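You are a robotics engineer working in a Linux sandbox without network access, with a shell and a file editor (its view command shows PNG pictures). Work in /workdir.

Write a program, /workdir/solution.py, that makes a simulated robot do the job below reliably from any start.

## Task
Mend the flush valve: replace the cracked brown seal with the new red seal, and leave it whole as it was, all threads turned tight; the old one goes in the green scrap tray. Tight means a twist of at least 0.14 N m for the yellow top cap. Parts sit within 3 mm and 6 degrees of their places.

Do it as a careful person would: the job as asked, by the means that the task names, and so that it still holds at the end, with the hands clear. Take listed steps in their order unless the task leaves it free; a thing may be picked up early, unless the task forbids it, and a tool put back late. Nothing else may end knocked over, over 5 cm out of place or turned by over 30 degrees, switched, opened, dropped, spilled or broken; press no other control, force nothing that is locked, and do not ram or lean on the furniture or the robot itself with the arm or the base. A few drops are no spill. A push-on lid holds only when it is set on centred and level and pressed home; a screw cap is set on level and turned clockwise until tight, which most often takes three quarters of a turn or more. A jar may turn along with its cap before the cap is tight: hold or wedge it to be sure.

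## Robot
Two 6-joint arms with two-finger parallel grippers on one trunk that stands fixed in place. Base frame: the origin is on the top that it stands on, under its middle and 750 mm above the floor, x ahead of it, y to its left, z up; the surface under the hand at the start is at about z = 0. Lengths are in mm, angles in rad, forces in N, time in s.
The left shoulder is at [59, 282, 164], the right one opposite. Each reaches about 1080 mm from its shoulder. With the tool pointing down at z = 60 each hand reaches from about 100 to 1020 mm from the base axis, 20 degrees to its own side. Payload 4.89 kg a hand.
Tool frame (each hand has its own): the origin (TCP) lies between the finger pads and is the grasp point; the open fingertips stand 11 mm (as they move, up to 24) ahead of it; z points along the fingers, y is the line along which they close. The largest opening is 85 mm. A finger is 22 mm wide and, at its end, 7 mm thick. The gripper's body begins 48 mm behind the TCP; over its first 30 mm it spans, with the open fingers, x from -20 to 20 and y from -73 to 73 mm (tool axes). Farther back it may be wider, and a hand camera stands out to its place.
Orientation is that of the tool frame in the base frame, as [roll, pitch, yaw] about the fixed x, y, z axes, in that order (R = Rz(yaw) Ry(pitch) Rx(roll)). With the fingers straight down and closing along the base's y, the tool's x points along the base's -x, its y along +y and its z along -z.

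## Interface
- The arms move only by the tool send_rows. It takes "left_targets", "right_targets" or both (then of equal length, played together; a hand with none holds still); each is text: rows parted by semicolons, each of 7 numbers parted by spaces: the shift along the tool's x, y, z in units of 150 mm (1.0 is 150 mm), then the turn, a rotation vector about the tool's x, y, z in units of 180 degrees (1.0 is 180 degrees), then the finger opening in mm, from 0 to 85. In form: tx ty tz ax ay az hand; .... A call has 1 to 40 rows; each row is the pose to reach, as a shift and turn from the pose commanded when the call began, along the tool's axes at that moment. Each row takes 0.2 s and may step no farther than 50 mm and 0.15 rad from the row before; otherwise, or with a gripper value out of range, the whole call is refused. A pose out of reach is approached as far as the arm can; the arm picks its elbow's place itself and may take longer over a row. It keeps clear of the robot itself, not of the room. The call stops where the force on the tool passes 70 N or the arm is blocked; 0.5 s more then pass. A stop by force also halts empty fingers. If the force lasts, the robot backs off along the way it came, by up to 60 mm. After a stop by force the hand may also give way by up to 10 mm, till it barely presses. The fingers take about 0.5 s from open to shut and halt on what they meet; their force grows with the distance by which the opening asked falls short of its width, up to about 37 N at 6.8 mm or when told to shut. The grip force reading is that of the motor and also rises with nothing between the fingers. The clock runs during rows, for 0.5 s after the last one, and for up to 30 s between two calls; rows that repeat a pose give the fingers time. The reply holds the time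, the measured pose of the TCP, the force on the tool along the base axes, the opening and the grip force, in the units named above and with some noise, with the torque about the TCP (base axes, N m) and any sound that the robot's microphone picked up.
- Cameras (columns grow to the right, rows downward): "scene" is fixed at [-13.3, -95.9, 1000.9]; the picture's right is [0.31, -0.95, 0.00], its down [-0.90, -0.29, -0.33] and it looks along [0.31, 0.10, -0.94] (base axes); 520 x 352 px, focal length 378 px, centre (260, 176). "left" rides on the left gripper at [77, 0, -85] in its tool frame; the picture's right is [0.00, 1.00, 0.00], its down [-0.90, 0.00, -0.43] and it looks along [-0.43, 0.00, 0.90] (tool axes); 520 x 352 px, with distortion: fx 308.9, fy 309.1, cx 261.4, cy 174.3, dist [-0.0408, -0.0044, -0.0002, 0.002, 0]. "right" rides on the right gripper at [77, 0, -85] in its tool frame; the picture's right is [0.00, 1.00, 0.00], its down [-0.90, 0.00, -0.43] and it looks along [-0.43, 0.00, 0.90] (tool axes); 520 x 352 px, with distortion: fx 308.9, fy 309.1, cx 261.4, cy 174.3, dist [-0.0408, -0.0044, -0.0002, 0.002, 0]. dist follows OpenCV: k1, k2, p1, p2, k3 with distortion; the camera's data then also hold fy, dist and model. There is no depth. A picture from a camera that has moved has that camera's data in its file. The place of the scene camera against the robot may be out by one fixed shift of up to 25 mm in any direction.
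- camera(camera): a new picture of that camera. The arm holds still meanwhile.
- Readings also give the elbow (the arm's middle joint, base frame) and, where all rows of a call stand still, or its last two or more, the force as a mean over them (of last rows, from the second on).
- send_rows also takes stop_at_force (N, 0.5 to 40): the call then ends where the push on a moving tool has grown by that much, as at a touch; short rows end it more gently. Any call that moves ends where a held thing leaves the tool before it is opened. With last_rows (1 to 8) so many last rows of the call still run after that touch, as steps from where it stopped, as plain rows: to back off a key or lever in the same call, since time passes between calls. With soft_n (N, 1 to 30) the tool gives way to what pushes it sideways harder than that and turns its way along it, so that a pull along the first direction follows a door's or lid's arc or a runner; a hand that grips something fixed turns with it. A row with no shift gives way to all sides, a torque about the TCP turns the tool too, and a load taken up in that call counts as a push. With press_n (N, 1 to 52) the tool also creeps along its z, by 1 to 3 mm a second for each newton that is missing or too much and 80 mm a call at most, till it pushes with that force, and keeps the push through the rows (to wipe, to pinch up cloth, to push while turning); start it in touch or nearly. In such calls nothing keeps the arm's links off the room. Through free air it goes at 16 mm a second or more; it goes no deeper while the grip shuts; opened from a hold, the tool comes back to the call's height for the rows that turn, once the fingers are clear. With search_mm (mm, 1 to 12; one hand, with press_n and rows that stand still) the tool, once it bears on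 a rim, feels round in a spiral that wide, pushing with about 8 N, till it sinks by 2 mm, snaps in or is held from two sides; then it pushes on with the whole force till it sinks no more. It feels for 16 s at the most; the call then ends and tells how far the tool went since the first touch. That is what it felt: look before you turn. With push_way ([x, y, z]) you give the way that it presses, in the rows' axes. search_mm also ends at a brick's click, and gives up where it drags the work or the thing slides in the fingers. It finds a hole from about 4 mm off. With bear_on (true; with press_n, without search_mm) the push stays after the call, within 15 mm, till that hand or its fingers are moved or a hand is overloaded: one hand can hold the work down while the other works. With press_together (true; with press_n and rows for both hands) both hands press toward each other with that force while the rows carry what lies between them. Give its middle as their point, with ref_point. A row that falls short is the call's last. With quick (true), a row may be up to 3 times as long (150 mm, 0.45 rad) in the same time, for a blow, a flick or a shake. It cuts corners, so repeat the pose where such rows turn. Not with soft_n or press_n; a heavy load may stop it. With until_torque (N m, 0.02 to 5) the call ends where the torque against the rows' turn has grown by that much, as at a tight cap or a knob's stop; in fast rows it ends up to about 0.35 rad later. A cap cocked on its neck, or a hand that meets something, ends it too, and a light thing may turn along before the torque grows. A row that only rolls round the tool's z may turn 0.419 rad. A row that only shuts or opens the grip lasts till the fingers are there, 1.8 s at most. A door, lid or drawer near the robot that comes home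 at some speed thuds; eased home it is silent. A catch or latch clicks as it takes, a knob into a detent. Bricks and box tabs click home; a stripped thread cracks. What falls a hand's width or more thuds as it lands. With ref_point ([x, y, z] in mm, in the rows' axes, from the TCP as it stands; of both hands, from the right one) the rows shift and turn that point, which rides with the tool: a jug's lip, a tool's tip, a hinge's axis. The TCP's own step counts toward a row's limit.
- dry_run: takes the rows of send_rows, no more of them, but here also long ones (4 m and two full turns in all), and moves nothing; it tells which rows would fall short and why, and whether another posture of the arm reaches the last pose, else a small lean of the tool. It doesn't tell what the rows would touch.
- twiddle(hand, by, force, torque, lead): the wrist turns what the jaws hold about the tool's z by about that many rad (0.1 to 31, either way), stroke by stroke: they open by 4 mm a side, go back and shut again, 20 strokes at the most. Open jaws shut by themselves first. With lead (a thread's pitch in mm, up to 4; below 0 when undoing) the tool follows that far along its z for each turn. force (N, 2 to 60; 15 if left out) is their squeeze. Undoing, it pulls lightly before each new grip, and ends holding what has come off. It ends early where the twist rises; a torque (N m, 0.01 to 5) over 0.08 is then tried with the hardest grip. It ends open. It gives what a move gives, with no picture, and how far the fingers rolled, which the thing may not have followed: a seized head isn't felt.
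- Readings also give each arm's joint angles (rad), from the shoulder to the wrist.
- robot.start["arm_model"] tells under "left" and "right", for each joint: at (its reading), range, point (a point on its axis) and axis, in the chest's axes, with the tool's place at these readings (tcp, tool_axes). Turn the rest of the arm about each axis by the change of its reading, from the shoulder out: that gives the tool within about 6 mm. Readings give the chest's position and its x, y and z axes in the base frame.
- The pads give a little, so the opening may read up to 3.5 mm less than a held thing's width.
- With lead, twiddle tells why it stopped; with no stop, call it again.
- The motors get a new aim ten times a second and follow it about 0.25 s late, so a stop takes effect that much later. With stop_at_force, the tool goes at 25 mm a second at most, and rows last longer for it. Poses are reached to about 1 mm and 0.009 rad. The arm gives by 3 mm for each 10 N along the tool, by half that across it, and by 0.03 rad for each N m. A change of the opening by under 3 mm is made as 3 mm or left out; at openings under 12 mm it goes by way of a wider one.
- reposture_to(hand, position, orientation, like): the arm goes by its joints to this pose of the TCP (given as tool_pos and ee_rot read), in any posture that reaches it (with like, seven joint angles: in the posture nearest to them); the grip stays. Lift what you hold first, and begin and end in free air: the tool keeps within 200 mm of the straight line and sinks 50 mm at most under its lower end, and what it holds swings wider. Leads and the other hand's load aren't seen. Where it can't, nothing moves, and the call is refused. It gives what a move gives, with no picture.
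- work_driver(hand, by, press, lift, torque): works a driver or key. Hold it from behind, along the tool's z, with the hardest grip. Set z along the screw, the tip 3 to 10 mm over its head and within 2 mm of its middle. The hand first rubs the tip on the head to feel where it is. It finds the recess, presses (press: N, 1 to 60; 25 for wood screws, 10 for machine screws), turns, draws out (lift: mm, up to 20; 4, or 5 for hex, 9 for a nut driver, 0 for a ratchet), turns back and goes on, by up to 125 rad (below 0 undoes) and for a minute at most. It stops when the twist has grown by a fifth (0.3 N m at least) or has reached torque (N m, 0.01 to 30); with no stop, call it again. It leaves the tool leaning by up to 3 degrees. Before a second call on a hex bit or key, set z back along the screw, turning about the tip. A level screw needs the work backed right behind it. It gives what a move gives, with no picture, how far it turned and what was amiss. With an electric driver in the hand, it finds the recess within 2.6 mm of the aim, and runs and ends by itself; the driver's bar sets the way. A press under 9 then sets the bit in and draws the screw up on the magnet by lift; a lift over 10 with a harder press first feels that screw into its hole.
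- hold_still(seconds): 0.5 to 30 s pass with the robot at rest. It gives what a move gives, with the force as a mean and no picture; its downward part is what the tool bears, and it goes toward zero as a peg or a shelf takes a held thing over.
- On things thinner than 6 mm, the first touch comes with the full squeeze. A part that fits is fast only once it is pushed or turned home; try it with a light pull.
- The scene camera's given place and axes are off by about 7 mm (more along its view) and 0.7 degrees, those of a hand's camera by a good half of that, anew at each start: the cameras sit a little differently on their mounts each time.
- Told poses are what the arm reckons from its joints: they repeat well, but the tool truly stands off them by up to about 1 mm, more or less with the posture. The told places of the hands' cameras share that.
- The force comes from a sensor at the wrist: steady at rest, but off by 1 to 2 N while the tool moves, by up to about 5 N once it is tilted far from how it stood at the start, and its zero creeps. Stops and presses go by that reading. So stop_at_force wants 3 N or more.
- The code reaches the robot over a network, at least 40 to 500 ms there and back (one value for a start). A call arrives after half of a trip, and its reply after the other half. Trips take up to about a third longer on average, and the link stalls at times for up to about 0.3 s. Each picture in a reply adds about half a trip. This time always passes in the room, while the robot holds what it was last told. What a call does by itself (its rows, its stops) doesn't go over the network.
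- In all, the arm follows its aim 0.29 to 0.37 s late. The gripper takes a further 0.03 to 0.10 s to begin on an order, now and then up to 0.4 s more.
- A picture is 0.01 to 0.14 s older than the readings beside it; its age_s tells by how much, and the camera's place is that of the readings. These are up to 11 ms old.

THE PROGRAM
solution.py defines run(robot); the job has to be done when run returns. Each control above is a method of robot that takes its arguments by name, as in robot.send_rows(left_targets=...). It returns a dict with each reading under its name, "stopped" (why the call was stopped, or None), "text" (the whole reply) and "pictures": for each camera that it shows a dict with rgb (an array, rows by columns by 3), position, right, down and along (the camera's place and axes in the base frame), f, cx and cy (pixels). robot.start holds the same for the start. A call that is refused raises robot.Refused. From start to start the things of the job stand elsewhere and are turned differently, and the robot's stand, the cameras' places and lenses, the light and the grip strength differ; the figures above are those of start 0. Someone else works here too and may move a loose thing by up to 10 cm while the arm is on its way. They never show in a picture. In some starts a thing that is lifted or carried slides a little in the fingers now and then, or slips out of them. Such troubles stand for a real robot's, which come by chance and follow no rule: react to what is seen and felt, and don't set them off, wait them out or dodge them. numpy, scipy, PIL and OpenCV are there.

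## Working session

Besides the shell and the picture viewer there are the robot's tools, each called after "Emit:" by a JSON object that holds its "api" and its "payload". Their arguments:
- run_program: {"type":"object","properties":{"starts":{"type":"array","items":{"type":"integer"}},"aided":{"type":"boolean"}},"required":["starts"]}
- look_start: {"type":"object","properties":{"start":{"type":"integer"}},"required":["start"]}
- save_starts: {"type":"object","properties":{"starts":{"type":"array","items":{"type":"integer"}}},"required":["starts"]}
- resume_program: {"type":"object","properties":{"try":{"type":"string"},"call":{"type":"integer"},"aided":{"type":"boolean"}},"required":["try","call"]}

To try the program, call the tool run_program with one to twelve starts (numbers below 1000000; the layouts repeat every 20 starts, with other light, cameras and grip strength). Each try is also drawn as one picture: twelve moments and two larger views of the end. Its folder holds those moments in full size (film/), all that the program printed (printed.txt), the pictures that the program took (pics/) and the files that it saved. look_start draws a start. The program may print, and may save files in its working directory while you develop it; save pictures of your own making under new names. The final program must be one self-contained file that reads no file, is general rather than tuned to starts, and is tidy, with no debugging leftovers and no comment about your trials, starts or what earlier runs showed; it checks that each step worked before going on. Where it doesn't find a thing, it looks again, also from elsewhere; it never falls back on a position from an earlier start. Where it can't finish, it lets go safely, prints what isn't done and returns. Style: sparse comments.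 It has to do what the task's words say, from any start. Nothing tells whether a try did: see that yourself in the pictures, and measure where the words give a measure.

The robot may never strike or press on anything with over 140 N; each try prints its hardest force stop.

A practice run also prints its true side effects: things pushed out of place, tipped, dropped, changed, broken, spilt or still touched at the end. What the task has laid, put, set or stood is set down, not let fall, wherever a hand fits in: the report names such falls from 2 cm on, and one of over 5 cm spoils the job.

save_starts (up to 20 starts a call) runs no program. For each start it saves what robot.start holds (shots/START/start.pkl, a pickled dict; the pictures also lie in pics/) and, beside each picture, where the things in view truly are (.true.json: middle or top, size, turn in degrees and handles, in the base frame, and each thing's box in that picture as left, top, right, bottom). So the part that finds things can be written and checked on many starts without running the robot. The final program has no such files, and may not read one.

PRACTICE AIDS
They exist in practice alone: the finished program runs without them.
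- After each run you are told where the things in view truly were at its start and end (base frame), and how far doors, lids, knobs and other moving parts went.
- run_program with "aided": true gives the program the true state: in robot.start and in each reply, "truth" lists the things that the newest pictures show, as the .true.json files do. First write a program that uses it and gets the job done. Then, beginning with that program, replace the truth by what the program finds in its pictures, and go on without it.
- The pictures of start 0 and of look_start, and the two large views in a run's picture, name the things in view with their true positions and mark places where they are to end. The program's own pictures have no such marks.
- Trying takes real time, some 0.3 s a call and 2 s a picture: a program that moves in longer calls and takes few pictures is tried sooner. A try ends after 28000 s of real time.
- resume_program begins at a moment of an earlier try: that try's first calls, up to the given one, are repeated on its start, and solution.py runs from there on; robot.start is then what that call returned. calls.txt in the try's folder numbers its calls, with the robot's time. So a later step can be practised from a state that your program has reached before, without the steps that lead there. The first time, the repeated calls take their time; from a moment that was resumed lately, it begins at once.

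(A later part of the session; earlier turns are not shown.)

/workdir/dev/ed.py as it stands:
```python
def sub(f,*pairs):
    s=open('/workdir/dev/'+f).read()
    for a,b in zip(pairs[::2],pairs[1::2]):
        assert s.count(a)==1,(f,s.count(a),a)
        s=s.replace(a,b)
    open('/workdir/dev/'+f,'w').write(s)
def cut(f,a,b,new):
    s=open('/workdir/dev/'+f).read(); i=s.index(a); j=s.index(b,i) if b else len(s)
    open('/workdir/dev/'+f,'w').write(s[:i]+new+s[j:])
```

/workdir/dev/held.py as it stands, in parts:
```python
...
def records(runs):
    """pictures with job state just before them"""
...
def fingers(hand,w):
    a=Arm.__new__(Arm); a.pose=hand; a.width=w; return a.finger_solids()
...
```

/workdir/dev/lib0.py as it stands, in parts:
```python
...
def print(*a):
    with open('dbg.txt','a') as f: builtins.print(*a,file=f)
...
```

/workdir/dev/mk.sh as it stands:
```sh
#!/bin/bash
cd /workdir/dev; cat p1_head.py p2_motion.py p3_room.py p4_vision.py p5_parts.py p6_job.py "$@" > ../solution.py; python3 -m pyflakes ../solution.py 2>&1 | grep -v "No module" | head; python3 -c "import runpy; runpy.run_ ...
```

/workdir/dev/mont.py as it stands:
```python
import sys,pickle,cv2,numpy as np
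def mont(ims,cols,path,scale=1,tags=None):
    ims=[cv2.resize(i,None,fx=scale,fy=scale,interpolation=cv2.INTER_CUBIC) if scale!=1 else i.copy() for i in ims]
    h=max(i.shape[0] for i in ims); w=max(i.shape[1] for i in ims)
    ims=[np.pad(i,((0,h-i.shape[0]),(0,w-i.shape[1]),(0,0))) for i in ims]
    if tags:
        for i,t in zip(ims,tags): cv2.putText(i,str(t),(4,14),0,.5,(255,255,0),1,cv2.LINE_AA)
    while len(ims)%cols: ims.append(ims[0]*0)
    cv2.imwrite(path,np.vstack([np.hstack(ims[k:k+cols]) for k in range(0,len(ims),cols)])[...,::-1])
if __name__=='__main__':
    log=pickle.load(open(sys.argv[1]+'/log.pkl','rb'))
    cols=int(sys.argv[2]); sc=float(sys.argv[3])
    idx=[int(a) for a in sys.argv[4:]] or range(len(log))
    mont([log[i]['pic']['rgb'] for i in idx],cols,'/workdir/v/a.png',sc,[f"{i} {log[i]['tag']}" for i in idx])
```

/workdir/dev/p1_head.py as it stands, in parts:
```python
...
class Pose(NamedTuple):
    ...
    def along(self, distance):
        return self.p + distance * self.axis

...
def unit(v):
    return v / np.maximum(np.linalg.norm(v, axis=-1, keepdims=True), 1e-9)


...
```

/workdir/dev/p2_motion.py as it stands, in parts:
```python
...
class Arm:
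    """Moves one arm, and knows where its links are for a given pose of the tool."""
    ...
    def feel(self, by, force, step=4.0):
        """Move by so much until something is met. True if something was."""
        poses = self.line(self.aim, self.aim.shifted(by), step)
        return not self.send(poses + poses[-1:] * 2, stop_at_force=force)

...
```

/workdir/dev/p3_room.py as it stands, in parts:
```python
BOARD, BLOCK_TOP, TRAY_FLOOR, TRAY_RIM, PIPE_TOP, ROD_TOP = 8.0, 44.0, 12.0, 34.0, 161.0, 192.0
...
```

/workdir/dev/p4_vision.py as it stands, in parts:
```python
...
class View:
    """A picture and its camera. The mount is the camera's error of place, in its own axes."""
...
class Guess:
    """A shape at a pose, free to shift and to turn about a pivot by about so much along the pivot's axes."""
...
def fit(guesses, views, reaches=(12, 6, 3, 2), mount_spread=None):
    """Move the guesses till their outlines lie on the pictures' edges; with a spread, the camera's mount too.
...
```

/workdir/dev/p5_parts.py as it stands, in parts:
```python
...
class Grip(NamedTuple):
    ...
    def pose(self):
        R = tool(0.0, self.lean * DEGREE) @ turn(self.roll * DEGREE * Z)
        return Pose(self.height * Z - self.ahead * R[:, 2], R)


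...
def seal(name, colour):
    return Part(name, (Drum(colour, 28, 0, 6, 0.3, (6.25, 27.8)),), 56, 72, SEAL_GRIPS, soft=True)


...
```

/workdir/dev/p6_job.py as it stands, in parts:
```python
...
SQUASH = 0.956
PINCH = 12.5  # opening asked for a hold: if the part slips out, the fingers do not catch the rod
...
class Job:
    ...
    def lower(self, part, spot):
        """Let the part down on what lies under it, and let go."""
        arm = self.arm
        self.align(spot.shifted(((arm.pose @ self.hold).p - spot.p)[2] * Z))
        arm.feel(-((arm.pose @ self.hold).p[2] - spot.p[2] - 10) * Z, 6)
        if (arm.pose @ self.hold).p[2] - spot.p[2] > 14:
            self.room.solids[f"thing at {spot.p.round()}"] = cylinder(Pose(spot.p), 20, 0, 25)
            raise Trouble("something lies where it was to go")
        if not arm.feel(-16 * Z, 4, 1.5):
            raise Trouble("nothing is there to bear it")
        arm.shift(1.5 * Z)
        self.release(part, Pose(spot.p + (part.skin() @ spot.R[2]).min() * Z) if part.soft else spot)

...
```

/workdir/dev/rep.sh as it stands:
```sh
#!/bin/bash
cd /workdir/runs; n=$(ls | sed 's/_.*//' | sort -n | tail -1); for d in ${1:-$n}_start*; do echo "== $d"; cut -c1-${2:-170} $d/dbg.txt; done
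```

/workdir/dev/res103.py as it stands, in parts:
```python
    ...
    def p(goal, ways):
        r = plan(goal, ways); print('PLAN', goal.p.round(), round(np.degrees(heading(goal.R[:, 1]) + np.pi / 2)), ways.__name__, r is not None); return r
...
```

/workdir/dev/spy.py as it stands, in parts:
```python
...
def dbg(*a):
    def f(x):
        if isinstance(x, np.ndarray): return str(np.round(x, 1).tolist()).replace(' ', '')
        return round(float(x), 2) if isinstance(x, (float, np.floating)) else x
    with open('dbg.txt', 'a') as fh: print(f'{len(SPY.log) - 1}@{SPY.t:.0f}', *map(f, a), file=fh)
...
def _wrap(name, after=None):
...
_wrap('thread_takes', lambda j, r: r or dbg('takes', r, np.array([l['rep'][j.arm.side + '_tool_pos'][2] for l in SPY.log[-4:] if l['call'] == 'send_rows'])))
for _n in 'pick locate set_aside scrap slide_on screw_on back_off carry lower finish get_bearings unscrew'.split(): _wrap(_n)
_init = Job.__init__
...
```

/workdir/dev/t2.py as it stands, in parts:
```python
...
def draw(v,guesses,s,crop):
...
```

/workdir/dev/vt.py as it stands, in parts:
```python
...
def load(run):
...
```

```bash
cd /workdir/dev; python3 - <<'E'
import cv2,json
from mont import mont
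ids='145 150 180 271 287 292'.split()
P=lambda i:f'/workdir/runs/024_start109/pics/{i}_left'
mont([cv2.imread(P(i)+'.png')[40:330,90:430,::-1] for i in ids],3,'/workdir/v/a.png',1.2,ids)
for i in '141 145 147 150 180 210 240 271 284 287 289 292'.split():
    j=json.load(open(P(i)+'.json')); print(i,j['position'],j['along'])
E
sed -n '122,140p' ../runs/024_start109/calls.txt | tr '\n' ';'
```

```text
141 [362.6, -108.0, 96.6] [-0.8426, -0.2228, -0.4903]
145 [337.7, -114.6, 59.4] [-0.8426, -0.2234, -0.4901]
147 [337.4, -114.6, 89.4] [-0.8426, -0.2235, -0.49]
150 [335.4, 127.5, 237.0] [-0.6081, -0.6182, -0.4981]
180 [337.6, 127.9, 237.7] [-0.6071, -0.6202, -0.4968]
210 [332.7, 125.3, 238.6] [-0.6072, -0.6195, -0.4976]
240 [338.7, 129.9, 238.1] [-0.6051, -0.6242, -0.4942]
271 [422.0, 208.0, 97.8] [-0.4186, -0.7603, -0.4968]
284 [402.8, 246.8, 105.0] [-0.2226, -0.8421, -0.4912]
287 [396.8, 222.0, 67.9] [-0.2261, -0.8423, -0.4892]
289 [396.3, 222.1, 97.5] [-0.2262, -0.8422, -0.4893]
292 [284.4, 161.0, 236.5] [-0.2107, -0.8447, -0.492]
122 314.7 s send_rows;123 314.9 s camera;124 316.6 s send_rows;125 316.8 s camera;126 317.6 s dry_run;127 322.6 s send_rows;128 322.8 s camera;129 324.4 s send_rows;130 326.3 s send_rows;131 327.8 s send_rows;132 329.2 s send_rows;133 331.0 s send_rows;134 332.5 s send_rows;135 333.9 s send_rows;136 335.8 s send_rows;137 337.2 s send_rows;138 338.6 s send_rows;139 340.6 s send_rows;140 342.0 s send_rows;
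```

View /workdir/v/a.png

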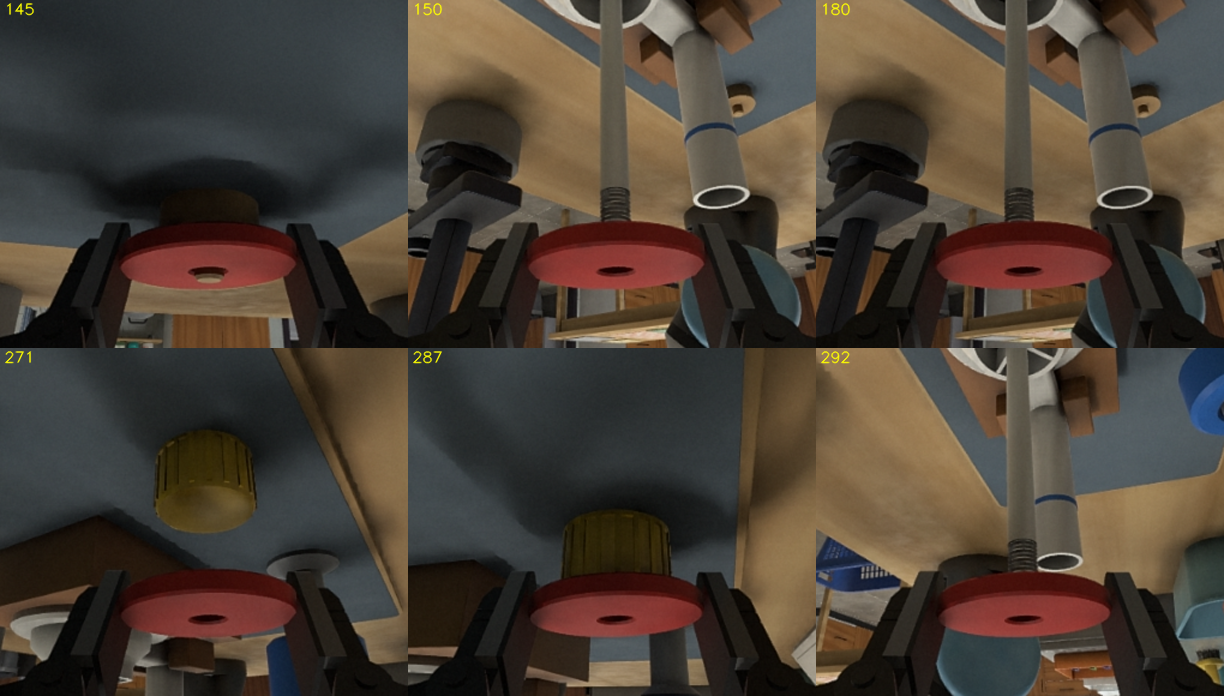

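```bash
cd /workdir/dev; cat > res109.py <<'E'

import pickle
def run(robot):
    st = pickle.load(open('/workdir/runs/025_start109/log.pkl', 'rb'))[0]['rep']
    class R:
        start = {**st, **{k: v for k, v in robot.start.items() if k != 'arm_model'}}
        def __getattr__(s, n):
            def call(**kw):
                s.last = getattr(robot, n)(**kw); return s.last
            return call
    rb = R(); rb.last = robot.start; arm = Arm(rb, 'left'); arm.grip = PINCH
    def show(tag):
        l = rb.last; print(tag, arm.pose.p, l['left_contact_force'], l['left_ft_torque'], arm.width, arm.stopped[-50:], end=' ')
        T = {t['name']: t for t in robot.camera(camera='left')['truth']}
        print(*[(T[n]['centre'], T[n]['tilt']) for n in ('new red seal', 'flush valve body') if n in T])
    show('start')
    p0 = arm.aim
    for f in (4, 8, 12):
        arm.feel(-8 * Z, f, 1.5); show(f)
E
./mk.sh res109.py
```

```text
(no output)
```

Emit:
{"api": "resume_program", "payload": {"try": "024_start109", "call": 130, "aided": true}}

```text
start 109: the program ran to its end; ended at 335 s after 7 calls; force stops 0; side effects: valve seal is still touched; picture: runs/027_start109/film.png
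truly, at the start (base frame, mm): new red seal middle [225.0, -145.0, 25.0], turned -90.0 degrees; grey lift tube middle [255.0, 45.0, 128.0], turned -90.0 degrees; blue float middle [255.0, 45.0, 141.0], turned -90.0 degrees; yellow top cap middle [255.0, 45.0, 190.0], turned -90.0 degrees; cracked brown seal middle [255.0, 45.0, 75.0], turned -90.0 degrees; valve scrap top [240.0, 210.0, 12.0], turned -90.0 degrees; flush valve leaflet middle [563.0, -7.0, 133.0], turned -90.0 degrees; pale blue wash basin middle [530.0, -537.0, 50.0], turned -90.0 degrees; small orange t-shirt middle [529.0, -546.0, 36.0], its own corners (two of the hem, then the upper outer ends) [[615.0, -532.0, 6.0], [537.0, -550.0, 5.0], [481.0, -447.0, 5.0], [586.0, -620.0, 5.0]], the middle of its top edge [439.0, -518.0, 6.0], 21% lying open; green scrap tray middle [240.0, 210.0, 21.0], turned -90.0 degrees; flush valve body middle [255.0, 26.0, 103.0], turned -90.0 degrees; valve repair board middle [285.0, 35.0, 31.0], turned -90.0 degrees
truly, at the end (base frame, mm): new red seal middle [254.0, 45.0, 170.0], turned -60.0 degrees; grey lift tube middle [366.0, -14.0, 58.0], turned -90.0 degrees; blue float middle [366.0, -14.0, 71.0], turned -90.0 degrees; cracked brown seal middle [239.0, 208.0, 15.0], turned -135.0 degrees; valve scrap top [240.0, 210.0, 12.0], turned -90.0 degrees; flush valve body middle [255.0, 27.0, 103.0], turned -89.0 degrees; valve repair board middle [285.0, 35.0, 31.0], turned -90.0 degrees; green scrap tray middle [240.0, 210.0, 21.0], turned -90.0 degrees; flush valve leaflet middle [563.0, -7.0, 133.0], turned -90.0 degrees; small orange t-shirt middle [529.0, -546.0, 36.0], its own corners (two of the hem, then the upper outer ends) [[615.0, -532.0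, 6.0], [537.0, -550.0, 5.0], [481.0, -447.0, 5.0], [586.0, -620.0, 5.0]], the middle of its top edge [439.0, -518.0, 6.0], 21% lying open; pale blue wash basin middle [530.0, -537.0, 50.0], turned -90.0 degrees
start [258.1  48.3 203.3] [-0.5, 1.4, -0.5] [-0.11, -0.08, 0.07] 51.7 es on the row's line, as far along as the tool got ([255.0, 45.0, 193.0], 0) ([255.0, 27.0, 103.0], 0)
4 [257.6  48.6 195.6] [-1.2, 0.9, -0.1] [-0.13, -0.16, 0.13] 51.7  ([254.0, 45.0, 186.0], 0) ([255.0, 27.0, 103.0], 0)
8 [257.8  48.8 187.5] [-0.7, 0.8, 0.1] [-0.1, -0.1, 0.08] 51.7  ([254.0, 45.0, 177.0], 0) ([255.0, 27.0, 103.0], 0)
12 [257.6  49.  179.4] [-0.6, 0.9, 0.4] [-0.11, -0.11, 0.09] 51.7  ([254.0, 45.0, 170.0], 0) ([255.0, 27.0, 103.0], 0)
```

```bash
cd /workdir/dev; python3 - <<'E'
from ed import *
sub('p6_job.py',
'''            arm.feel(-16 * Z, 4, 1.5)
            if (arm.pose @ self.hold).p[2] < ROD_TOP - 6:
''','''            if arm.feel(-16 * Z, 4, 1.5):
                arm.feel(-9 * Z, 5, 1.5)
            if (arm.pose @ self.hold).p[2] < ROD_TOP - 6:
''')
sub('spy.py','''for _n in 'pick''','''_wrap('release', lambda j, r, part, pose: SPY.tag[-2][:5] == 'slide' and (lambda n: n > 1 and dbg('pecks', part.name, n))(sum(l['call'] == 'send_rows' and l['tag'].endswith(SPY.tag[-2]) and l['kw'].get('stop_at_force') == 4 for l in SPY.log[-150:])))
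for _n in 'pick''')
E
./mk.sh spy.py; sleep 240; cat t17.out
```

```text
new 57 tmax 12.7 tilted 0 FAIL []
tube_off 103 tmax 27.2 tilted 0 FAIL []
tube_on 95 tmax 11.2 tilted 0 FAIL []
cap_off 106 tmax 1.6 tilted 0 FAIL []
cap_on 96 tmax 1.6 tilted 0 FAIL []
```

Emit:
{"api": "run_program", "payload": {"starts": [106,122,123,136,139,142,143,127,130,131], "aided": true}}

```text
start 106: the program ran to its end; ended at 529 s after 202 calls; force stops 0; side effects: none; picture: runs/028_start106/film.png
truly, at the start (base frame, mm): new red seal middle [225.0, -145.0, 25.0], turned -90.0 degrees; grey lift tube middle [255.0, 45.0, 128.0], turned -90.0 degrees; blue float middle [255.0, 45.0, 141.0], turned -90.0 degrees; yellow top cap middle [255.0, 45.0, 190.0], turned -90.0 degrees; cracked brown seal middle [255.0, 45.0, 75.0], turned -90.0 degrees; valve scrap top [240.0, 210.0, 12.0], turned -90.0 degrees; flush valve leaflet middle [543.0, -21.0, 133.0], turned -88.0 degrees; flush valve body middle [255.0, 26.0, 103.0], turned -90.0 degrees; green scrap tray middle [240.0, 210.0, 21.0], turned -90.0 degrees; pale blue wash basin middle [530.0, -537.0, 50.0], turned -90.0 degrees; small orange t-shirt middle [529.0, -546.0, 36.0], its own corners (two of the hem, then the upper outer ends) [[615.0, -532.0, 6.0], [537.0, -550.0, 5.0], [481.0, -447.0, 5.0], [586.0, -620.0, 5.0]], the middle of its top edge [439.0, -518.0, 6.0], 21% lying open; valve repair board middle [285.0, 35.0, 31.0], turned -90.0 degrees
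truly, at the end (base frame, mm): new red seal middle [255.0, 44.0, 75.0], turned -61.0 degrees; grey lift tube middle [254.0, 44.0, 128.0], turned -90.0 degrees; blue float middle [254.0, 43.0, 141.0], turned -90.0 degrees; cracked brown seal middle [238.0, 210.0, 15.0], turned -76.0 degrees; valve scrap top [240.0, 210.0, 12.0], turned -90.0 degrees; green scrap tray middle [240.0, 210.0, 21.0], turned -90.0 degrees; small orange t-shirt middle [529.0, -546.0, 36.0], its own corners (two of the hem, then the upper outer ends) [[615.0, -532.0, 6.0], [537.0, -550.0, 5.0], [481.0, -447.0, 5.0], [586.0, -620.0, 5.0]], the middle of its top edge [439.0, -518.0, 6.0], 21% lying open; pale blue wash basin middle [530.0, -537.0, 50.0], turned -90.0 degrees; flush valve body middle [255.0, 25.0, 103.0], turned -90.0 degrees
The valve has its new seal and is tight; the old seal is in the scrap tray.

start 122: the program ran to its end; ended at 531 s after 198 calls; force stops 0; side effects: none; picture: runs/028_start122/film.png
truly, at the start (base frame, mm): grey lift tube middle [255.0, 195.0, 128.0], turned -90.0 degrees; blue float middle [255.0, 195.0, 141.0], turned -90.0 degrees; yellow top cap middle [255.0, 195.0, 190.0], turned -90.0 degrees; cracked brown seal middle [255.0, 195.0, 75.0], turned -90.0 degrees; valve scrap top [240.0, 360.0, 12.0], turned -90.0 degrees; small orange t-shirt middle [529.0, -396.0, 36.0], its own corners (two of the hem, then the upper outer ends) [[615.0, -382.0, 6.0], [537.0, -400.0, 5.0], [481.0, -297.0, 5.0], [586.0, -470.0, 5.0]], the middle of its top edge [439.0, -368.0, 6.0], 21% lying open; pale blue wash basin middle [530.0, -387.0, 50.0], turned -90.0 degrees; green scrap tray middle [240.0, 360.0, 21.0], turned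 -90.0 degrees; clothes peg middle [282.0, -628.0, 110.0], turned -89.0 degrees
truly, at the end (base frame, mm): new red seal middle [255.0, 194.0, 75.0], turned -60.0 degrees; grey lift tube middle [254.0, 193.0, 128.0], turned -89.0 degrees; blue float middle [254.0, 193.0, 141.0], turned -89.0 degrees; cracked brown seal middle [240.0, 360.0, 15.0], turned -144.0 degrees; valve scrap top [240.0, 360.0, 12.0], turned -90.0 degrees; green scrap tray middle [240.0, 360.0, 21.0], turned -90.0 degrees; clothes peg middle [282.0, -628.0, 110.0], turned -89.0 degrees; clothes peg jaw middle [271.0, -628.0, 110.0], turned to -0.0 degrees (shut 0.0, open 18.0); clothes peg middle [243.0, -629.0, 110.0], turned -91.0 degrees; clothes peg jaw middle [233.0, -630.0, 110.0], turned to -0.0 degrees (shut 0.0, open 18.0); small orange t-shirt middle [529.0, -396.0, 36.0], its own corners (two of the hem, then the upper outer ends) [[615.0, -382.0, 6.0], [537.0, -400.0, 5.0], [481.0, -297.0, 5.0], [586.0, -470.0, 5.0]], the middle of its top edge [439.0, -368.0, 6.0], 21% lying open; pale blue wash basin middle [530.0, -387.0, 50.0], turned -90.0 degrees; clothes peg middle [199.0, -629.0, 110.0], turned -92.0 degrees; clothes peg jaw middle [188.0, -629.0, 110.0], turned to -0.0 degrees (shut 0.0, open 18.0); flush valve body middle [255.0, 175.0, 103.0], turned -89.0 degrees; clothes peg middle [161.0, -629.0, 110.0], turned -89.0 degrees
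truly, parts that move: clothes peg jaw turns from 0 (shut) to 18 (open) degrees: -0 at the start, -0 to -0 on the way, -0 at the end; clothes peg jaw turns from 0 (shut) to 18 (open) degrees: -0 at the start, -0 to -0 on the way, -0 at the end; clothes peg jaw turns from 0 (shut) to 18 (open) degrees: -0 at the start, -0 to -0 on the way, -0 at the end; clothes peg jaw turns from 0 (shut) to 18 (open) degrees: -0 at the start, -0 to -0 on the way, -0 at the end
The valve has its new seal and is tight; the old seal is in the scrap tray.

start 123: the program ran to its end; ended at 614 s after 225 calls; force stops 0; side effects: none; picture: runs/028_start123/film.png
truly, at the start (base frame, mm): new red seal middle [225.0, 5.0, 25.0], turned -90.0 degrees; grey lift tube middle [255.0, 195.0, 128.0], turned -90.0 degrees; blue float middle [255.0, 195.0, 141.0], turned -90.0 degrees; yellow top cap middle [255.0, 195.0, 190.0], turned -90.0 degrees; cracked brown seal middle [255.0, 195.0, 75.0], turned -90.0 degrees; valve scrap top [240.0, 360.0, 12.0], turned -90.0 degrees; small orange t-shirt middle [529.0, -396.0, 36.0], its own corners (two of the hem, then the upper outer ends) [[615.0, -382.0, 6.0], [537.0, -400.0, 5.0], [481.0, -297.0, 5.0], [586.0, -470.0, 5.0]], the middle of its top edge [439.0, -368.0, 6.0], 21% lying open; pale blue wash basin middle [530.0, -387.0, 50.0], turned -90.0 degrees; green scrap tray middle [240.0, 360.0, 21.0], turned -90.0 degrees; flush valve body middle [255.0, 176.0, 103.0], turned -90.0 degrees; valve repair board middle [285.0, 185.0, 31.0], turned -90.0 degrees; flush valve leaflet middle [563.0, 190.0, 133.0], turned -89.0 degrees
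truly, at the end (base frame, mm): new red seal middle [254.0, 195.0, 75.0], turned -74.0 degrees; grey lift tube middle [253.0, 194.0, 128.0], turned -89.0 degrees; blue float middle [253.0, 194.0, 141.0], turned -89.0 degrees; yellow top cap middle [254.0, 194.0, 190.0], turned -35.0 degrees; cracked brown seal middle [240.0, 359.0, 15.0], turned -150.0 degrees; valve scrap top [240.0, 360.0, 12.0], turned -90.0 degrees; green scrap tray middle [240.0, 360.0, 21.0], turned -90.0 degrees; clothes peg middle [282.0, -628.0, 110.0], turned -89.0 degrees; clothes peg jaw middle [271.0, -628.0, 110.0], turned to -0.0 degrees (shut 0.0, open 18.0); small orange t-shirt middle [529.0, -396.0, 36.0], its own corners (two of the hem, then the upper outer ends) [[615.0, -382.0, 6.0], [537.0, -400.0, 5.0], [481.0, -297.0, 5.0], [586.0, -470.0, 5.0]], the middle of its top edge [439.0, -368.0, 6.0], 21% lying open; pale blue wash basin middle [530.0, -387.0, 50.0], turned -90.0 degrees; flush valve body middle [254.0, 175.0, 103.0], turned -89.0 degrees; valve repair board middle [284.0, 185.0, 31.0], turned -90.0 degrees; flush valve leaflet middle [563.0, 190.0, 133.0], turned -89.0 degrees; peg tray middle [220.0, -720.0, 118.0], turned -90.0 degrees; scrubbing brush middle [481.0, -753.0, 142.0], turned 100.0 degrees
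truly, parts that move: clothes peg jaw turns from 0 (shut) to 18 (open) degrees: -0 at the start, -0 to -0 on the way, -0 at the end
The valve has its new seal and is tight; the old seal is in the scrap tray.

start 136: the program ran to its end; ended at 517 s after 194 calls; force stops 0; side effects: none; picture: runs/028_start136/film.png
truly, at the start (base frame, mm): new red seal middle [125.0, -145.0, 25.0], turned -90.0 degrees; grey lift tube middle [155.0, 45.0, 128.0], turned -90.0 degrees; blue float middle [155.0, 45.0, 141.0], turned -90.0 degrees; yellow top cap middle [155.0, 45.0, 190.0], turned -90.0 degrees; cracked brown seal middle [155.0, 45.0, 75.0], turned -90.0 degrees; valve scrap top [140.0, 210.0, 12.0], turned -90.0 degrees; flush valve leaflet middle [467.0, -24.0, 133.0], turned -95.0 degrees; pale blue wash basin middle [430.0, -537.0, 50.0], turned -90.0 degrees; small orange t-shirt middle [429.0, -546.0, 36.0], its own corners (two of the hem, then the upper outer ends) [[515.0, -532.0, 6.0], [437.0, -550.0, 5.0], [381.0, -447.0, 5.0], [486.0, -620.0, 5.0]], the middle of its top edge [339.0, -518.0, 6.0], 21% lying open; flush valve body middle [155.0, 26.0, 103.0], turned -90.0 degrees
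truly, at the end (base frame, mm): new red seal middle [154.0, 45.0, 75.0], turned -59.0 degrees; grey lift tube middle [153.0, 45.0, 128.0], turned -88.0 degrees; blue float middle [153.0, 45.0, 141.0], turned -88.0 degrees; yellow top cap middle [154.0, 45.0, 190.0], turned 146.0 degrees; cracked brown seal middle [140.0, 208.0, 15.0], turned -135.0 degrees; valve scrap top [140.0, 210.0, 12.0], turned -90.0 degrees; small orange t-shirt middle [429.0, -546.0, 36.0], its own corners (two of the hem, then the upper outer ends) [[515.0, -532.0, 6.0], [437.0, -550.0, 5.0], [381.0, -447.0, 5.0], [486.0, -620.0, 5.0]], the middle of its top edge [339.0, -518.0, 6.0], 21% lying open; pale blue wash basin middle [430.0, -537.0, 50.0], turned -90.0 degrees; green scrap tray middle [140.0, 210.0, 21.0], turned -90.0 degrees; flush valve leaflet middle [467.0, -24.0, 133.0], turned -95.0 degrees
The valve has its new seal and is tight; the old seal is in the scrap tray.

start 139: the program ran to its end; ended at 867 s after 370 calls; force stops 0; side effects: none; picture: runs/028_start139/film.png
truly, at the start (base frame, mm): new red seal middle [125.0, -145.0, 25.0], turned -90.0 degrees; grey lift tube middle [155.0, 45.0, 128.0], turned -90.0 degrees; blue float middle [155.0, 45.0, 141.0], turned -90.0 degrees; yellow top cap middle [155.0, 45.0, 190.0], turned -90.0 degrees; cracked brown seal middle [155.0, 45.0, 75.0], turned -90.0 degrees; valve scrap top [140.0, 210.0, 12.0], turned -90.0 degrees; flush valve leaflet middle [431.0, -14.0, 133.0], turned -89.0 degrees; pale blue wash basin middle [430.0, -537.0, 50.0], turned -90.0 degrees; small orange t-shirt middle [429.0, -546.0, 36.0], its own corners (two of the hem, then the upper outer ends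) [[515.0, -532.0, 6.0], [437.0, -550.0, 5.0], [381.0, -447.0, 5.0], [486.0, -620.0, 5.0]], the middle of its top edge [339.0, -518.0, 6.0], 21% lying open
truly, at the end (base frame, mm): new red seal middle [154.0, 45.0, 75.0], turned -30.0 degrees; grey lift tube middle [154.0, 45.0, 128.0], turned -119.0 degrees; blue float middle [154.0, 46.0, 141.0], turned -119.0 degrees; yellow top cap middle [155.0, 45.0, 190.0], turned 115.0 degrees; cracked brown seal middle [139.0, 207.0, 15.0], turned -15.0 degrees; valve scrap top [140.0, 210.0, 12.0], turned -90.0 degrees; small orange t-shirt middle [429.0, -546.0, 36.0], its own corners (two of the hem, then the upper outer ends) [[515.0, -532.0, 6.0], [437.0, -550.0, 5.0], [381.0, -447.0, 5.0], [486.0, -620.0, 5.0]], the middle of its top edge [339.0, -518.0, 6.0], 21% lying open; pale blue wash basin middle [430.0, -537.0, 50.0], turned -90.0 degrees; green scrap tray middle [140.0, 210.0, 21.0], turned -90.0 degrees; flush valve leaflet middle [431.0, -14.0, 133.0], turned -89.0 degrees
red seal: it does not go on the rod
The valve has its new seal and is tight; the old seal is in the scrap tray.

start 142: the program ran to its end; ended at 513 s after 198 calls; force stops 0; side effects: none; picture: runs/028_start142/film.png
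truly, at the start (base frame, mm): new red seal middle [225.0, 5.0, 25.0], turned -90.0 degrees; grey lift tube middle [255.0, 195.0, 128.0], turned -90.0 degrees; blue float middle [255.0, 195.0, 141.0], turned -90.0 degrees; yellow top cap middle [255.0, 195.0, 190.0], turned -90.0 degrees; cracked brown seal middle [255.0, 195.0, 75.0], turned -90.0 degrees; valve scrap top [240.0, 360.0, 12.0], turned -90.0 degrees; small orange t-shirt middle [529.0, -396.0, 36.0], its own corners (two of the hem, then the upper outer ends) [[615.0, -382.0, 6.0], [537.0, -400.0, 5.0], [481.0, -297.0, 5.0], [586.0, -470.0, 5.0]], the middle of its top edge [439.0, -368.0, 6.0], 21% lying open; pale blue wash basin middle [530.0, -387.0, 50.0], turned -90.0 degrees; green scrap tray middle [240.0, 360.0, 21.0], turned -90.0 degrees
truly, at the end (base frame, mm): new red seal middle [255.0, 195.0, 75.0], turned -45.0 degrees; grey lift tube middle [254.0, 194.0, 128.0], turned -89.0 degrees; blue float middle [254.0, 194.0, 141.0], turned -89.0 degrees; yellow top cap middle [255.0, 195.0, 190.0], turned -29.0 degrees; cracked brown seal middle [239.0, 359.0, 15.0], turned -163.0 degrees; valve scrap top [240.0, 360.0, 12.0], turned -90.0 degrees; green scrap tray middle [240.0, 360.0, 21.0], turned -90.0 degrees; small orange t-shirt middle [529.0, -396.0, 36.0], its own corners (two of the hem, then the upper outer ends) [[615.0, -382.0, 6.0], [537.0, -400.0, 5.0], [481.0, -297.0, 5.0], [586.0, -470.0, 5.0]], the middle of its top edge [439.0, -368.0, 6.0], 21% lying open; pale blue wash basin middle [530.0, -387.0, 50.0], turned -90.0 degrees; flush valve body middle [255.0, 176.0, 103.0], turned -89.0 degrees; valve repair board middle [285.0, 185.0, 31.0], turned -90.0 degrees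; flush valve leaflet middle [541.0, 170.0, 133.0], turned -92.0 degrees; peg tray middle [220.0, -720.0, 118.0], turned -90.0 degrees
The valve has its new seal and is tight; the old seal is in the scrap tray.

start 143: the program ran to its end; ended at 603 s after 217 calls; force stops 0; side effects: none; picture: runs/028_start143/film.png
truly, at the start (base frame, mm): new red seal middle [225.0, 5.0, 25.0], turned -90.0 degrees; grey lift tube middle [255.0, 195.0, 128.0], turned -90.0 degrees; blue float middle [255.0, 195.0, 141.0], turned -90.0 degrees; yellow top cap middle [255.0, 195.0, 190.0], turned -90.0 degrees; cracked brown seal middle [255.0, 195.0, 75.0], turned -90.0 degrees; valve scrap top [240.0, 360.0, 12.0], turned -90.0 degrees; small orange t-shirt middle [529.0, -396.0, 36.0], its own corners (two of the hem, then the upper outer ends) [[615.0, -382.0, 6.0], [537.0, -400.0, 5.0], [481.0, -297.0, 5.0], [586.0, -470.0, 5.0]], the middle of its top edge [439.0, -368.0, 6.0], 21% lying open; pale blue wash basin middle [530.0, -387.0, 50.0], turned -90.0 degrees; flush valve body middle [255.0, 176.0, 103.0], turned -90.0 degrees; green scrap tray middle [240.0, 360.0, 21.0], turned -90.0 degrees
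truly, at the end (base frame, mm): new red seal middle [254.0, 193.0, 75.0], turned -60.0 degrees; grey lift tube middle [254.0, 194.0, 128.0], turned -89.0 degrees; blue float middle [254.0, 194.0, 141.0], turned -89.0 degrees; cracked brown seal middle [242.0, 358.0, 15.0], turned -88.0 degrees; valve scrap top [240.0, 360.0, 12.0], turned -90.0 degrees; green scrap tray middle [240.0, 360.0, 21.0], turned -90.0 degrees; clothes peg middle [282.0, -628.0, 110.0], turned -89.0 degrees; small orange t-shirt middle [529.0, -396.0, 36.0], its own corners (two of the hem, then the upper outer ends) [[615.0, -382.0, 6.0], [537.0, -400.0, 5.0], [481.0, -297.0, 5.0], [586.0, -470.0, 5.0]], the middle of its top edge [439.0, -368.0, 6.0], 21% lying open; pale blue wash basin middle [530.0, -387.0, 50.0], turned -90.0 degrees; flush valve body middle [255.0, 175.0, 103.0], turned -89.0 degrees; valve repair board middle [285.0, 185.0, 31.0], turned -90.0 degrees; flush valve leaflet middle [563.0, 190.0, 133.0], turned -89.0 degrees; clothes peg jaw middle [283.0, -716.0, 110.0], turned to -0.0 degrees (shut 0.0, open 18.0); clothes peg middle [294.0, -717.0, 110.0], turned -98.0 degrees; clothes peg middle [257.0, -719.0, 110.0], turned -81.0 degrees; peg tray middle [220.0, -720.0, 118.0], turned -90.0 degrees
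truly, parts that move: clothes peg jaw turns from 0 (shut) to 18 (open) degrees: -0 at the start, -0 to -0 on the way, -0 at the end; clothes peg jaw turns from 0 (shut) to 18 (open) degrees: -0 at the start, -0 to -0 on the way, -0 at the end; clothes peg jaw turns from 0 (shut) to 18 (open) degrees: -0 at the start, -0 to -0 on the way, -0 at the end
The valve has its new seal and is tight; the old seal is in the scrap tray.

start 127: the program ran to its end; ended at 547 s after 196 calls; force stops 0; side effects: none; picture: runs/028_start127/film.png
truly, at the start (base frame, mm): new red seal middle [275.0, -95.0, 25.0], turned -90.0 degrees; grey lift tube middle [305.0, 95.0, 128.0], turned -90.0 degrees; blue float middle [305.0, 95.0, 141.0], turned -90.0 degrees; yellow top cap middle [305.0, 95.0, 190.0], turned -90.0 degrees; cracked brown seal middle [305.0, 95.0, 75.0], turned -90.0 degrees; valve scrap top [290.0, 260.0, 12.0], turned -90.0 degrees; flush valve body middle [305.0, 76.0, 103.0], turned -90.0 degrees; flush valve leaflet middle [603.0, 53.0, 133.0], turned -86.0 degrees; valve repair board middle [335.0, 85.0, 31.0], turned -90.0 degrees; green scrap tray middle [290.0, 260.0, 21.0], turned -90.0 degrees
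truly, at the end (base frame, mm): new red seal middle [305.0, 95.0, 75.0], turned -75.0 degrees; grey lift tube middle [304.0, 95.0, 128.0], turned -89.0 degrees; cracked brown seal middle [289.0, 259.0, 15.0], turned -120.0 degrees; valve scrap top [290.0, 260.0, 12.0], turned -90.0 degrees; green scrap tray middle [290.0, 260.0, 21.0], turned -90.0 degrees; small orange t-shirt middle [579.0, -496.0, 36.0], its own corners (two of the hem, then the upper outer ends) [[665.0, -482.0, 6.0], [587.0, -500.0, 5.0], [531.0, -397.0, 5.0], [636.0, -570.0, 5.0]], the middle of its top edge [489.0, -468.0, 6.0], 21% lying open; pale blue wash basin middle [580.0, -487.0, 50.0], turned -90.0 degrees; flush valve body middle [305.0, 76.0, 103.0], turned -89.0 degrees; valve repair board middle [335.0, 85.0, 31.0], turned -90.0 degrees
The valve has its new seal and is tight; the old seal is in the scrap tray.

start 130: the program ran to its end; ended at 545 s after 194 calls; force stops 0; side effects: none; picture: runs/028_start130/film.png
truly, at the start (base frame, mm): new red seal middle [275.0, -145.0, 25.0], turned -90.0 degrees; grey lift tube middle [305.0, 45.0, 128.0], turned -90.0 degrees; blue float middle [305.0, 45.0, 141.0], turned -90.0 degrees; yellow top cap middle [305.0, 45.0, 190.0], turned -90.0 degrees; cracked brown seal middle [305.0, 45.0, 75.0], turned -90.0 degrees; valve scrap top [290.0, 210.0, 12.0], turned -90.0 degrees; flush valve body middle [305.0, 26.0, 103.0], turned -90.0 degrees; flush valve leaflet middle [582.0, 6.0, 133.0], turned -91.0 degrees; valve repair board middle [335.0, 35.0, 31.0], turned -90.0 degrees; green scrap tray middle [290.0, 210.0, 21.0], turned -90.0 degrees
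truly, at the end (base frame, mm): new red seal middle [305.0, 46.0, 75.0], turned -92.0 degrees; grey lift tube middle [306.0, 46.0, 128.0], turned -91.0 degrees; blue float middle [306.0, 46.0, 141.0], turned -91.0 degrees; cracked brown seal middle [286.0, 212.0, 15.0], turned -61.0 degrees; valve scrap top [290.0, 210.0, 12.0], turned -90.0 degrees; green scrap tray middle [290.0, 210.0, 21.0], turned -90.0 degrees; small orange t-shirt middle [579.0, -546.0, 36.0], its own corners (two of the hem, then the upper outer ends) [[665.0, -532.0, 6.0], [587.0, -550.0, 5.0], [531.0, -447.0, 5.0], [636.0, -620.0, 5.0]], the middle of its top edge [489.0, -518.0, 6.0], 21% lying open; pale blue wash basin middle [580.0, -537.0, 50.0], turned -90.0 degrees; flush valve body middle [306.0, 27.0, 103.0], turned -90.0 degrees
The valve has its new seal and is tight; the old seal is in the scrap tray.

start 131: the program ran to its end; ended at 528 s after 193 calls; force stops 0; side effects: none; picture: runs/028_start131/film.png
truly, at the start (base frame, mm): new red seal middle [225.0, -145.0, 25.0], turned -90.0 degrees; grey lift tube middle [255.0, 45.0, 128.0], turned -90.0 degrees; blue float middle [255.0, 45.0, 141.0], turned -90.0 degrees; yellow top cap middle [255.0, 45.0, 190.0], turned -90.0 degrees; cracked brown seal middle [255.0, 45.0, 75.0], turned -90.0 degrees; valve scrap top [240.0, 210.0, 12.0], turned -90.0 degrees; flush valve leaflet middle [546.0, 89.0, 133.0], turned -88.0 degrees; pale blue wash basin middle [530.0, -537.0, 50.0], turned -90.0 degrees; small orange t-shirt middle [529.0, -546.0, 36.0], its own corners (two of the hem, then the upper outer ends) [[615.0, -532.0, 6.0], [537.0, -550.0, 5.0], [481.0, -447.0, 5.0], [586.0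, -620.0, 5.0]], the middle of its top edge [439.0, -518.0, 6.0], 21% lying open; green scrap tray middle [240.0, 210.0, 21.0], turned -90.0 degrees; flush valve body middle [255.0, 26.0, 103.0], turned -90.0 degrees; valve repair board middle [285.0, 35.0, 31.0], turned -90.0 degrees
truly, at the end (base frame, mm): new red seal middle [256.0, 45.0, 75.0], turned 0.0 degrees; grey lift tube middle [255.0, 44.0, 128.0], turned -90.0 degrees; cracked brown seal middle [240.0, 211.0, 15.0], turned -165.0 degrees; valve scrap top [240.0, 210.0, 12.0], turned -90.0 degrees; green scrap tray middle [240.0, 210.0, 21.0], turned -90.0 degrees; small orange t-shirt middle [529.0, -546.0, 36.0], its own corners (two of the hem, then the upper outer ends) [[615.0, -532.0, 6.0], [537.0, -550.0, 5.0], [481.0, -447.0, 5.0], [586.0, -620.0, 5.0]], the middle of its top edge [439.0, -518.0, 6.0], 21% lying open; pale blue wash basin middle [530.0, -537.0, 50.0], turned -90.0 degrees; flush valve leaflet middle [546.0, 89.0, 133.0], turned -88.0 degrees; flush valve body middle [255.0, 26.0, 103.0], turned -90.0 degrees
The valve has its new seal and is tight; the old seal is in the scrap tray.
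```

```bash
cd /workdir/dev; ./rep.sh "" 160 | head -60
```

```text
== 028_start106
48@119 free False [4.2,4.3,4.4] 0.93/3
128@322 hold pick.red red SLID err [-0.4,-0.6,-0.2] tilt 5 5 in [-1.4,0.2,13.2] -35 w 52.5 az 15 0.90/1
182@422 hold carry yel SLID err [0.2,-1.3,0.5] tilt 4 2 in [1.9,0.2,13.3] -1 w 35.5 az -60 0.82/1
202@529 END cpu 37 dry 0
== 028_start122
198@531 END cpu 33 dry 0
== 028_start123
126@350 hold pick.red red SLID err [-1.4,-1.3,0.0] tilt 5 4 in [-2.5,0.9,13.4] -35 w 52.0 az 15 0.88/64
190@476 pecks lift tube 8
225@614 END cpu 34 dry 0
== 028_start127
196@546 END cpu 32 dry 0
== 028_start130
194@545 END cpu 32 dry 0
== 028_start131
193@528 END cpu 31 dry 0
== 028_start136
124@301 hold pick.red red SLID err [-2.1,1.1,-0.4] tilt 4 4 in [-3.3,-0.7,18.0] -46 w 53.3 az 3 0.89/64
194@517 END cpu 41 dry 0
== 028_start139
48@130 free False [4.7,4.8,4.8] 0.95/3
127@342 hold pick.red red  err [-2.0,-1.1,1.8] tilt 6 1 in [-3.7,0.2,13.3] -34 w 51.8 az 16 0.49/1
129@345 hold pick.red red  err [-3.7,-1.6,1.6] tilt 6 1 in [-4.8,0.3,14.7] -33 w 51.8 az 16 0.54/1
132@354 hold carry red  err [3.5,-4.2,1.9] tilt 2 3 in [-5.2,-0.8,15.8] -36 w 51.5 az 136 0.56/1
169@415 hold slide_on.red red  err [4.3,-4.3,1.2] tilt 2 5 in [-6.1,-0.5,16.5] -36 w 51.5 az 136 0.63/1
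206@476 hold slide_on.red red  err [4.6,-5.3,0.8] tilt 0 5 in [-6.4,-0.3,17.3] -35 w 51.5 az 137 0.65/1
243@538 hold slide_on.red red  err [6.1,-5.7,0.5] tilt 1 5 in [-7.2,-0.0,18.4] -35 w 51.5 az 136 0.63/1
275@593 TROUBLE slide_on.red it does not go on the rod [140.5,61.2,214.3]
280@605 hold carry red SLID err [0.4,0.7,0.6] tilt 2 2 in [2.8,-0.0,12.8] -37 w 51.5 az 77 0.97/64
312@675 pecks red seal 28
370@867 END cpu 40 dry 0
== 028_start142
198@513 END cpu 29 dry 0
== 028_start143
48@144 free False [3.7,3.7,3.8] 0.78/3
54@170 free False [4.3,4.3,4.5] 0.77/3
60@197 free False [4.5,4.6,4.7] 0.79/3
70@224 hold unscrew yel SLID err [-1.4,1.8,-2.1] tilt 4 0 in [0.7,-0.3,15.2] -2 w 36.0 az -50 0.70/1
73@231 hold carry yel SLID err [0.5,-0.5,-0.1] tilt 2 3 in [2.9,-0.0,13.2] -3 w 36.0 az -50 0.94/1
145@382 hold pick.red red SLID err [-0.6,-0.3,-0.5] tilt 4 4 in [-1.4,0.2,12.1] -35 w 52.4 az 15 0.92/1
217@603 END cpu 30 dry 0
```

```bash
cd /workdir/dev; cat > t18.py <<'E'
from t2 import *
ims=[];tags=[]
for d in records(['028_start139']):
    if d['i'] in (124,127,129,132,243,280):
        v=View(d['pic'],d['mount'],fingers(d['hand'],d['w'])); t=d['truth']['new red seal']; c=np.array(t['centre']); h=d['hand']
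        y=unit(h.R[:,1]*[1,1,0]); R=np.column_stack([np.cross(y,Z),y,Z])
        g=Guess((seal('r','red').shape[0]._replace(squash=(1,SQUASH if d['w']<60 else 1,1)),),Pose(c-3*Z,R),(1,.7,1),(.02,.04,.02),Pose(h.along(14),h.R)); fit([g],[v],(5,4,3,2))
        print(d['i'],((c-h.p)@h.R).round(1),t['tilt'],g.support,g.seen,(g.pose.along(3)-c).round(1))
        ims.append(draw(v,[g],2,200)); tags.append(d['i'])
mont(ims,3,'/workdir/v/a.png',1,tags)
E
python3 t18.py
```

```text
124 [-0.4 -0.1 59.3] 0 0.9808917197453446 1.0 [ 0.2 -0.3 -0.1]
127 [-0.8 -0.3 13.8] 1 0.9210526315793629 0.9793814432990754 [-0.1 -0.7 -0.1]
129 [-0.5 -0.3 14.3] 1 0.9735449735451135 0.9792746113990711 [-0.3 -0.4  0.2]
132 [ 0.4 -0.1 14.4] 3 0.9255319148940131 0.9740932642488389 [-0.3  0.4  1.1]
243 [-0.1 -0.1 14. ] 5 0.8936170212771616 0.9740932642488389 [-0.4  0.1  0.1]
280 [ 2.5 -0.3 13.7] 2 0.9627659574470065 0.9842931937173597 [0.5 0.9 0.6]
```

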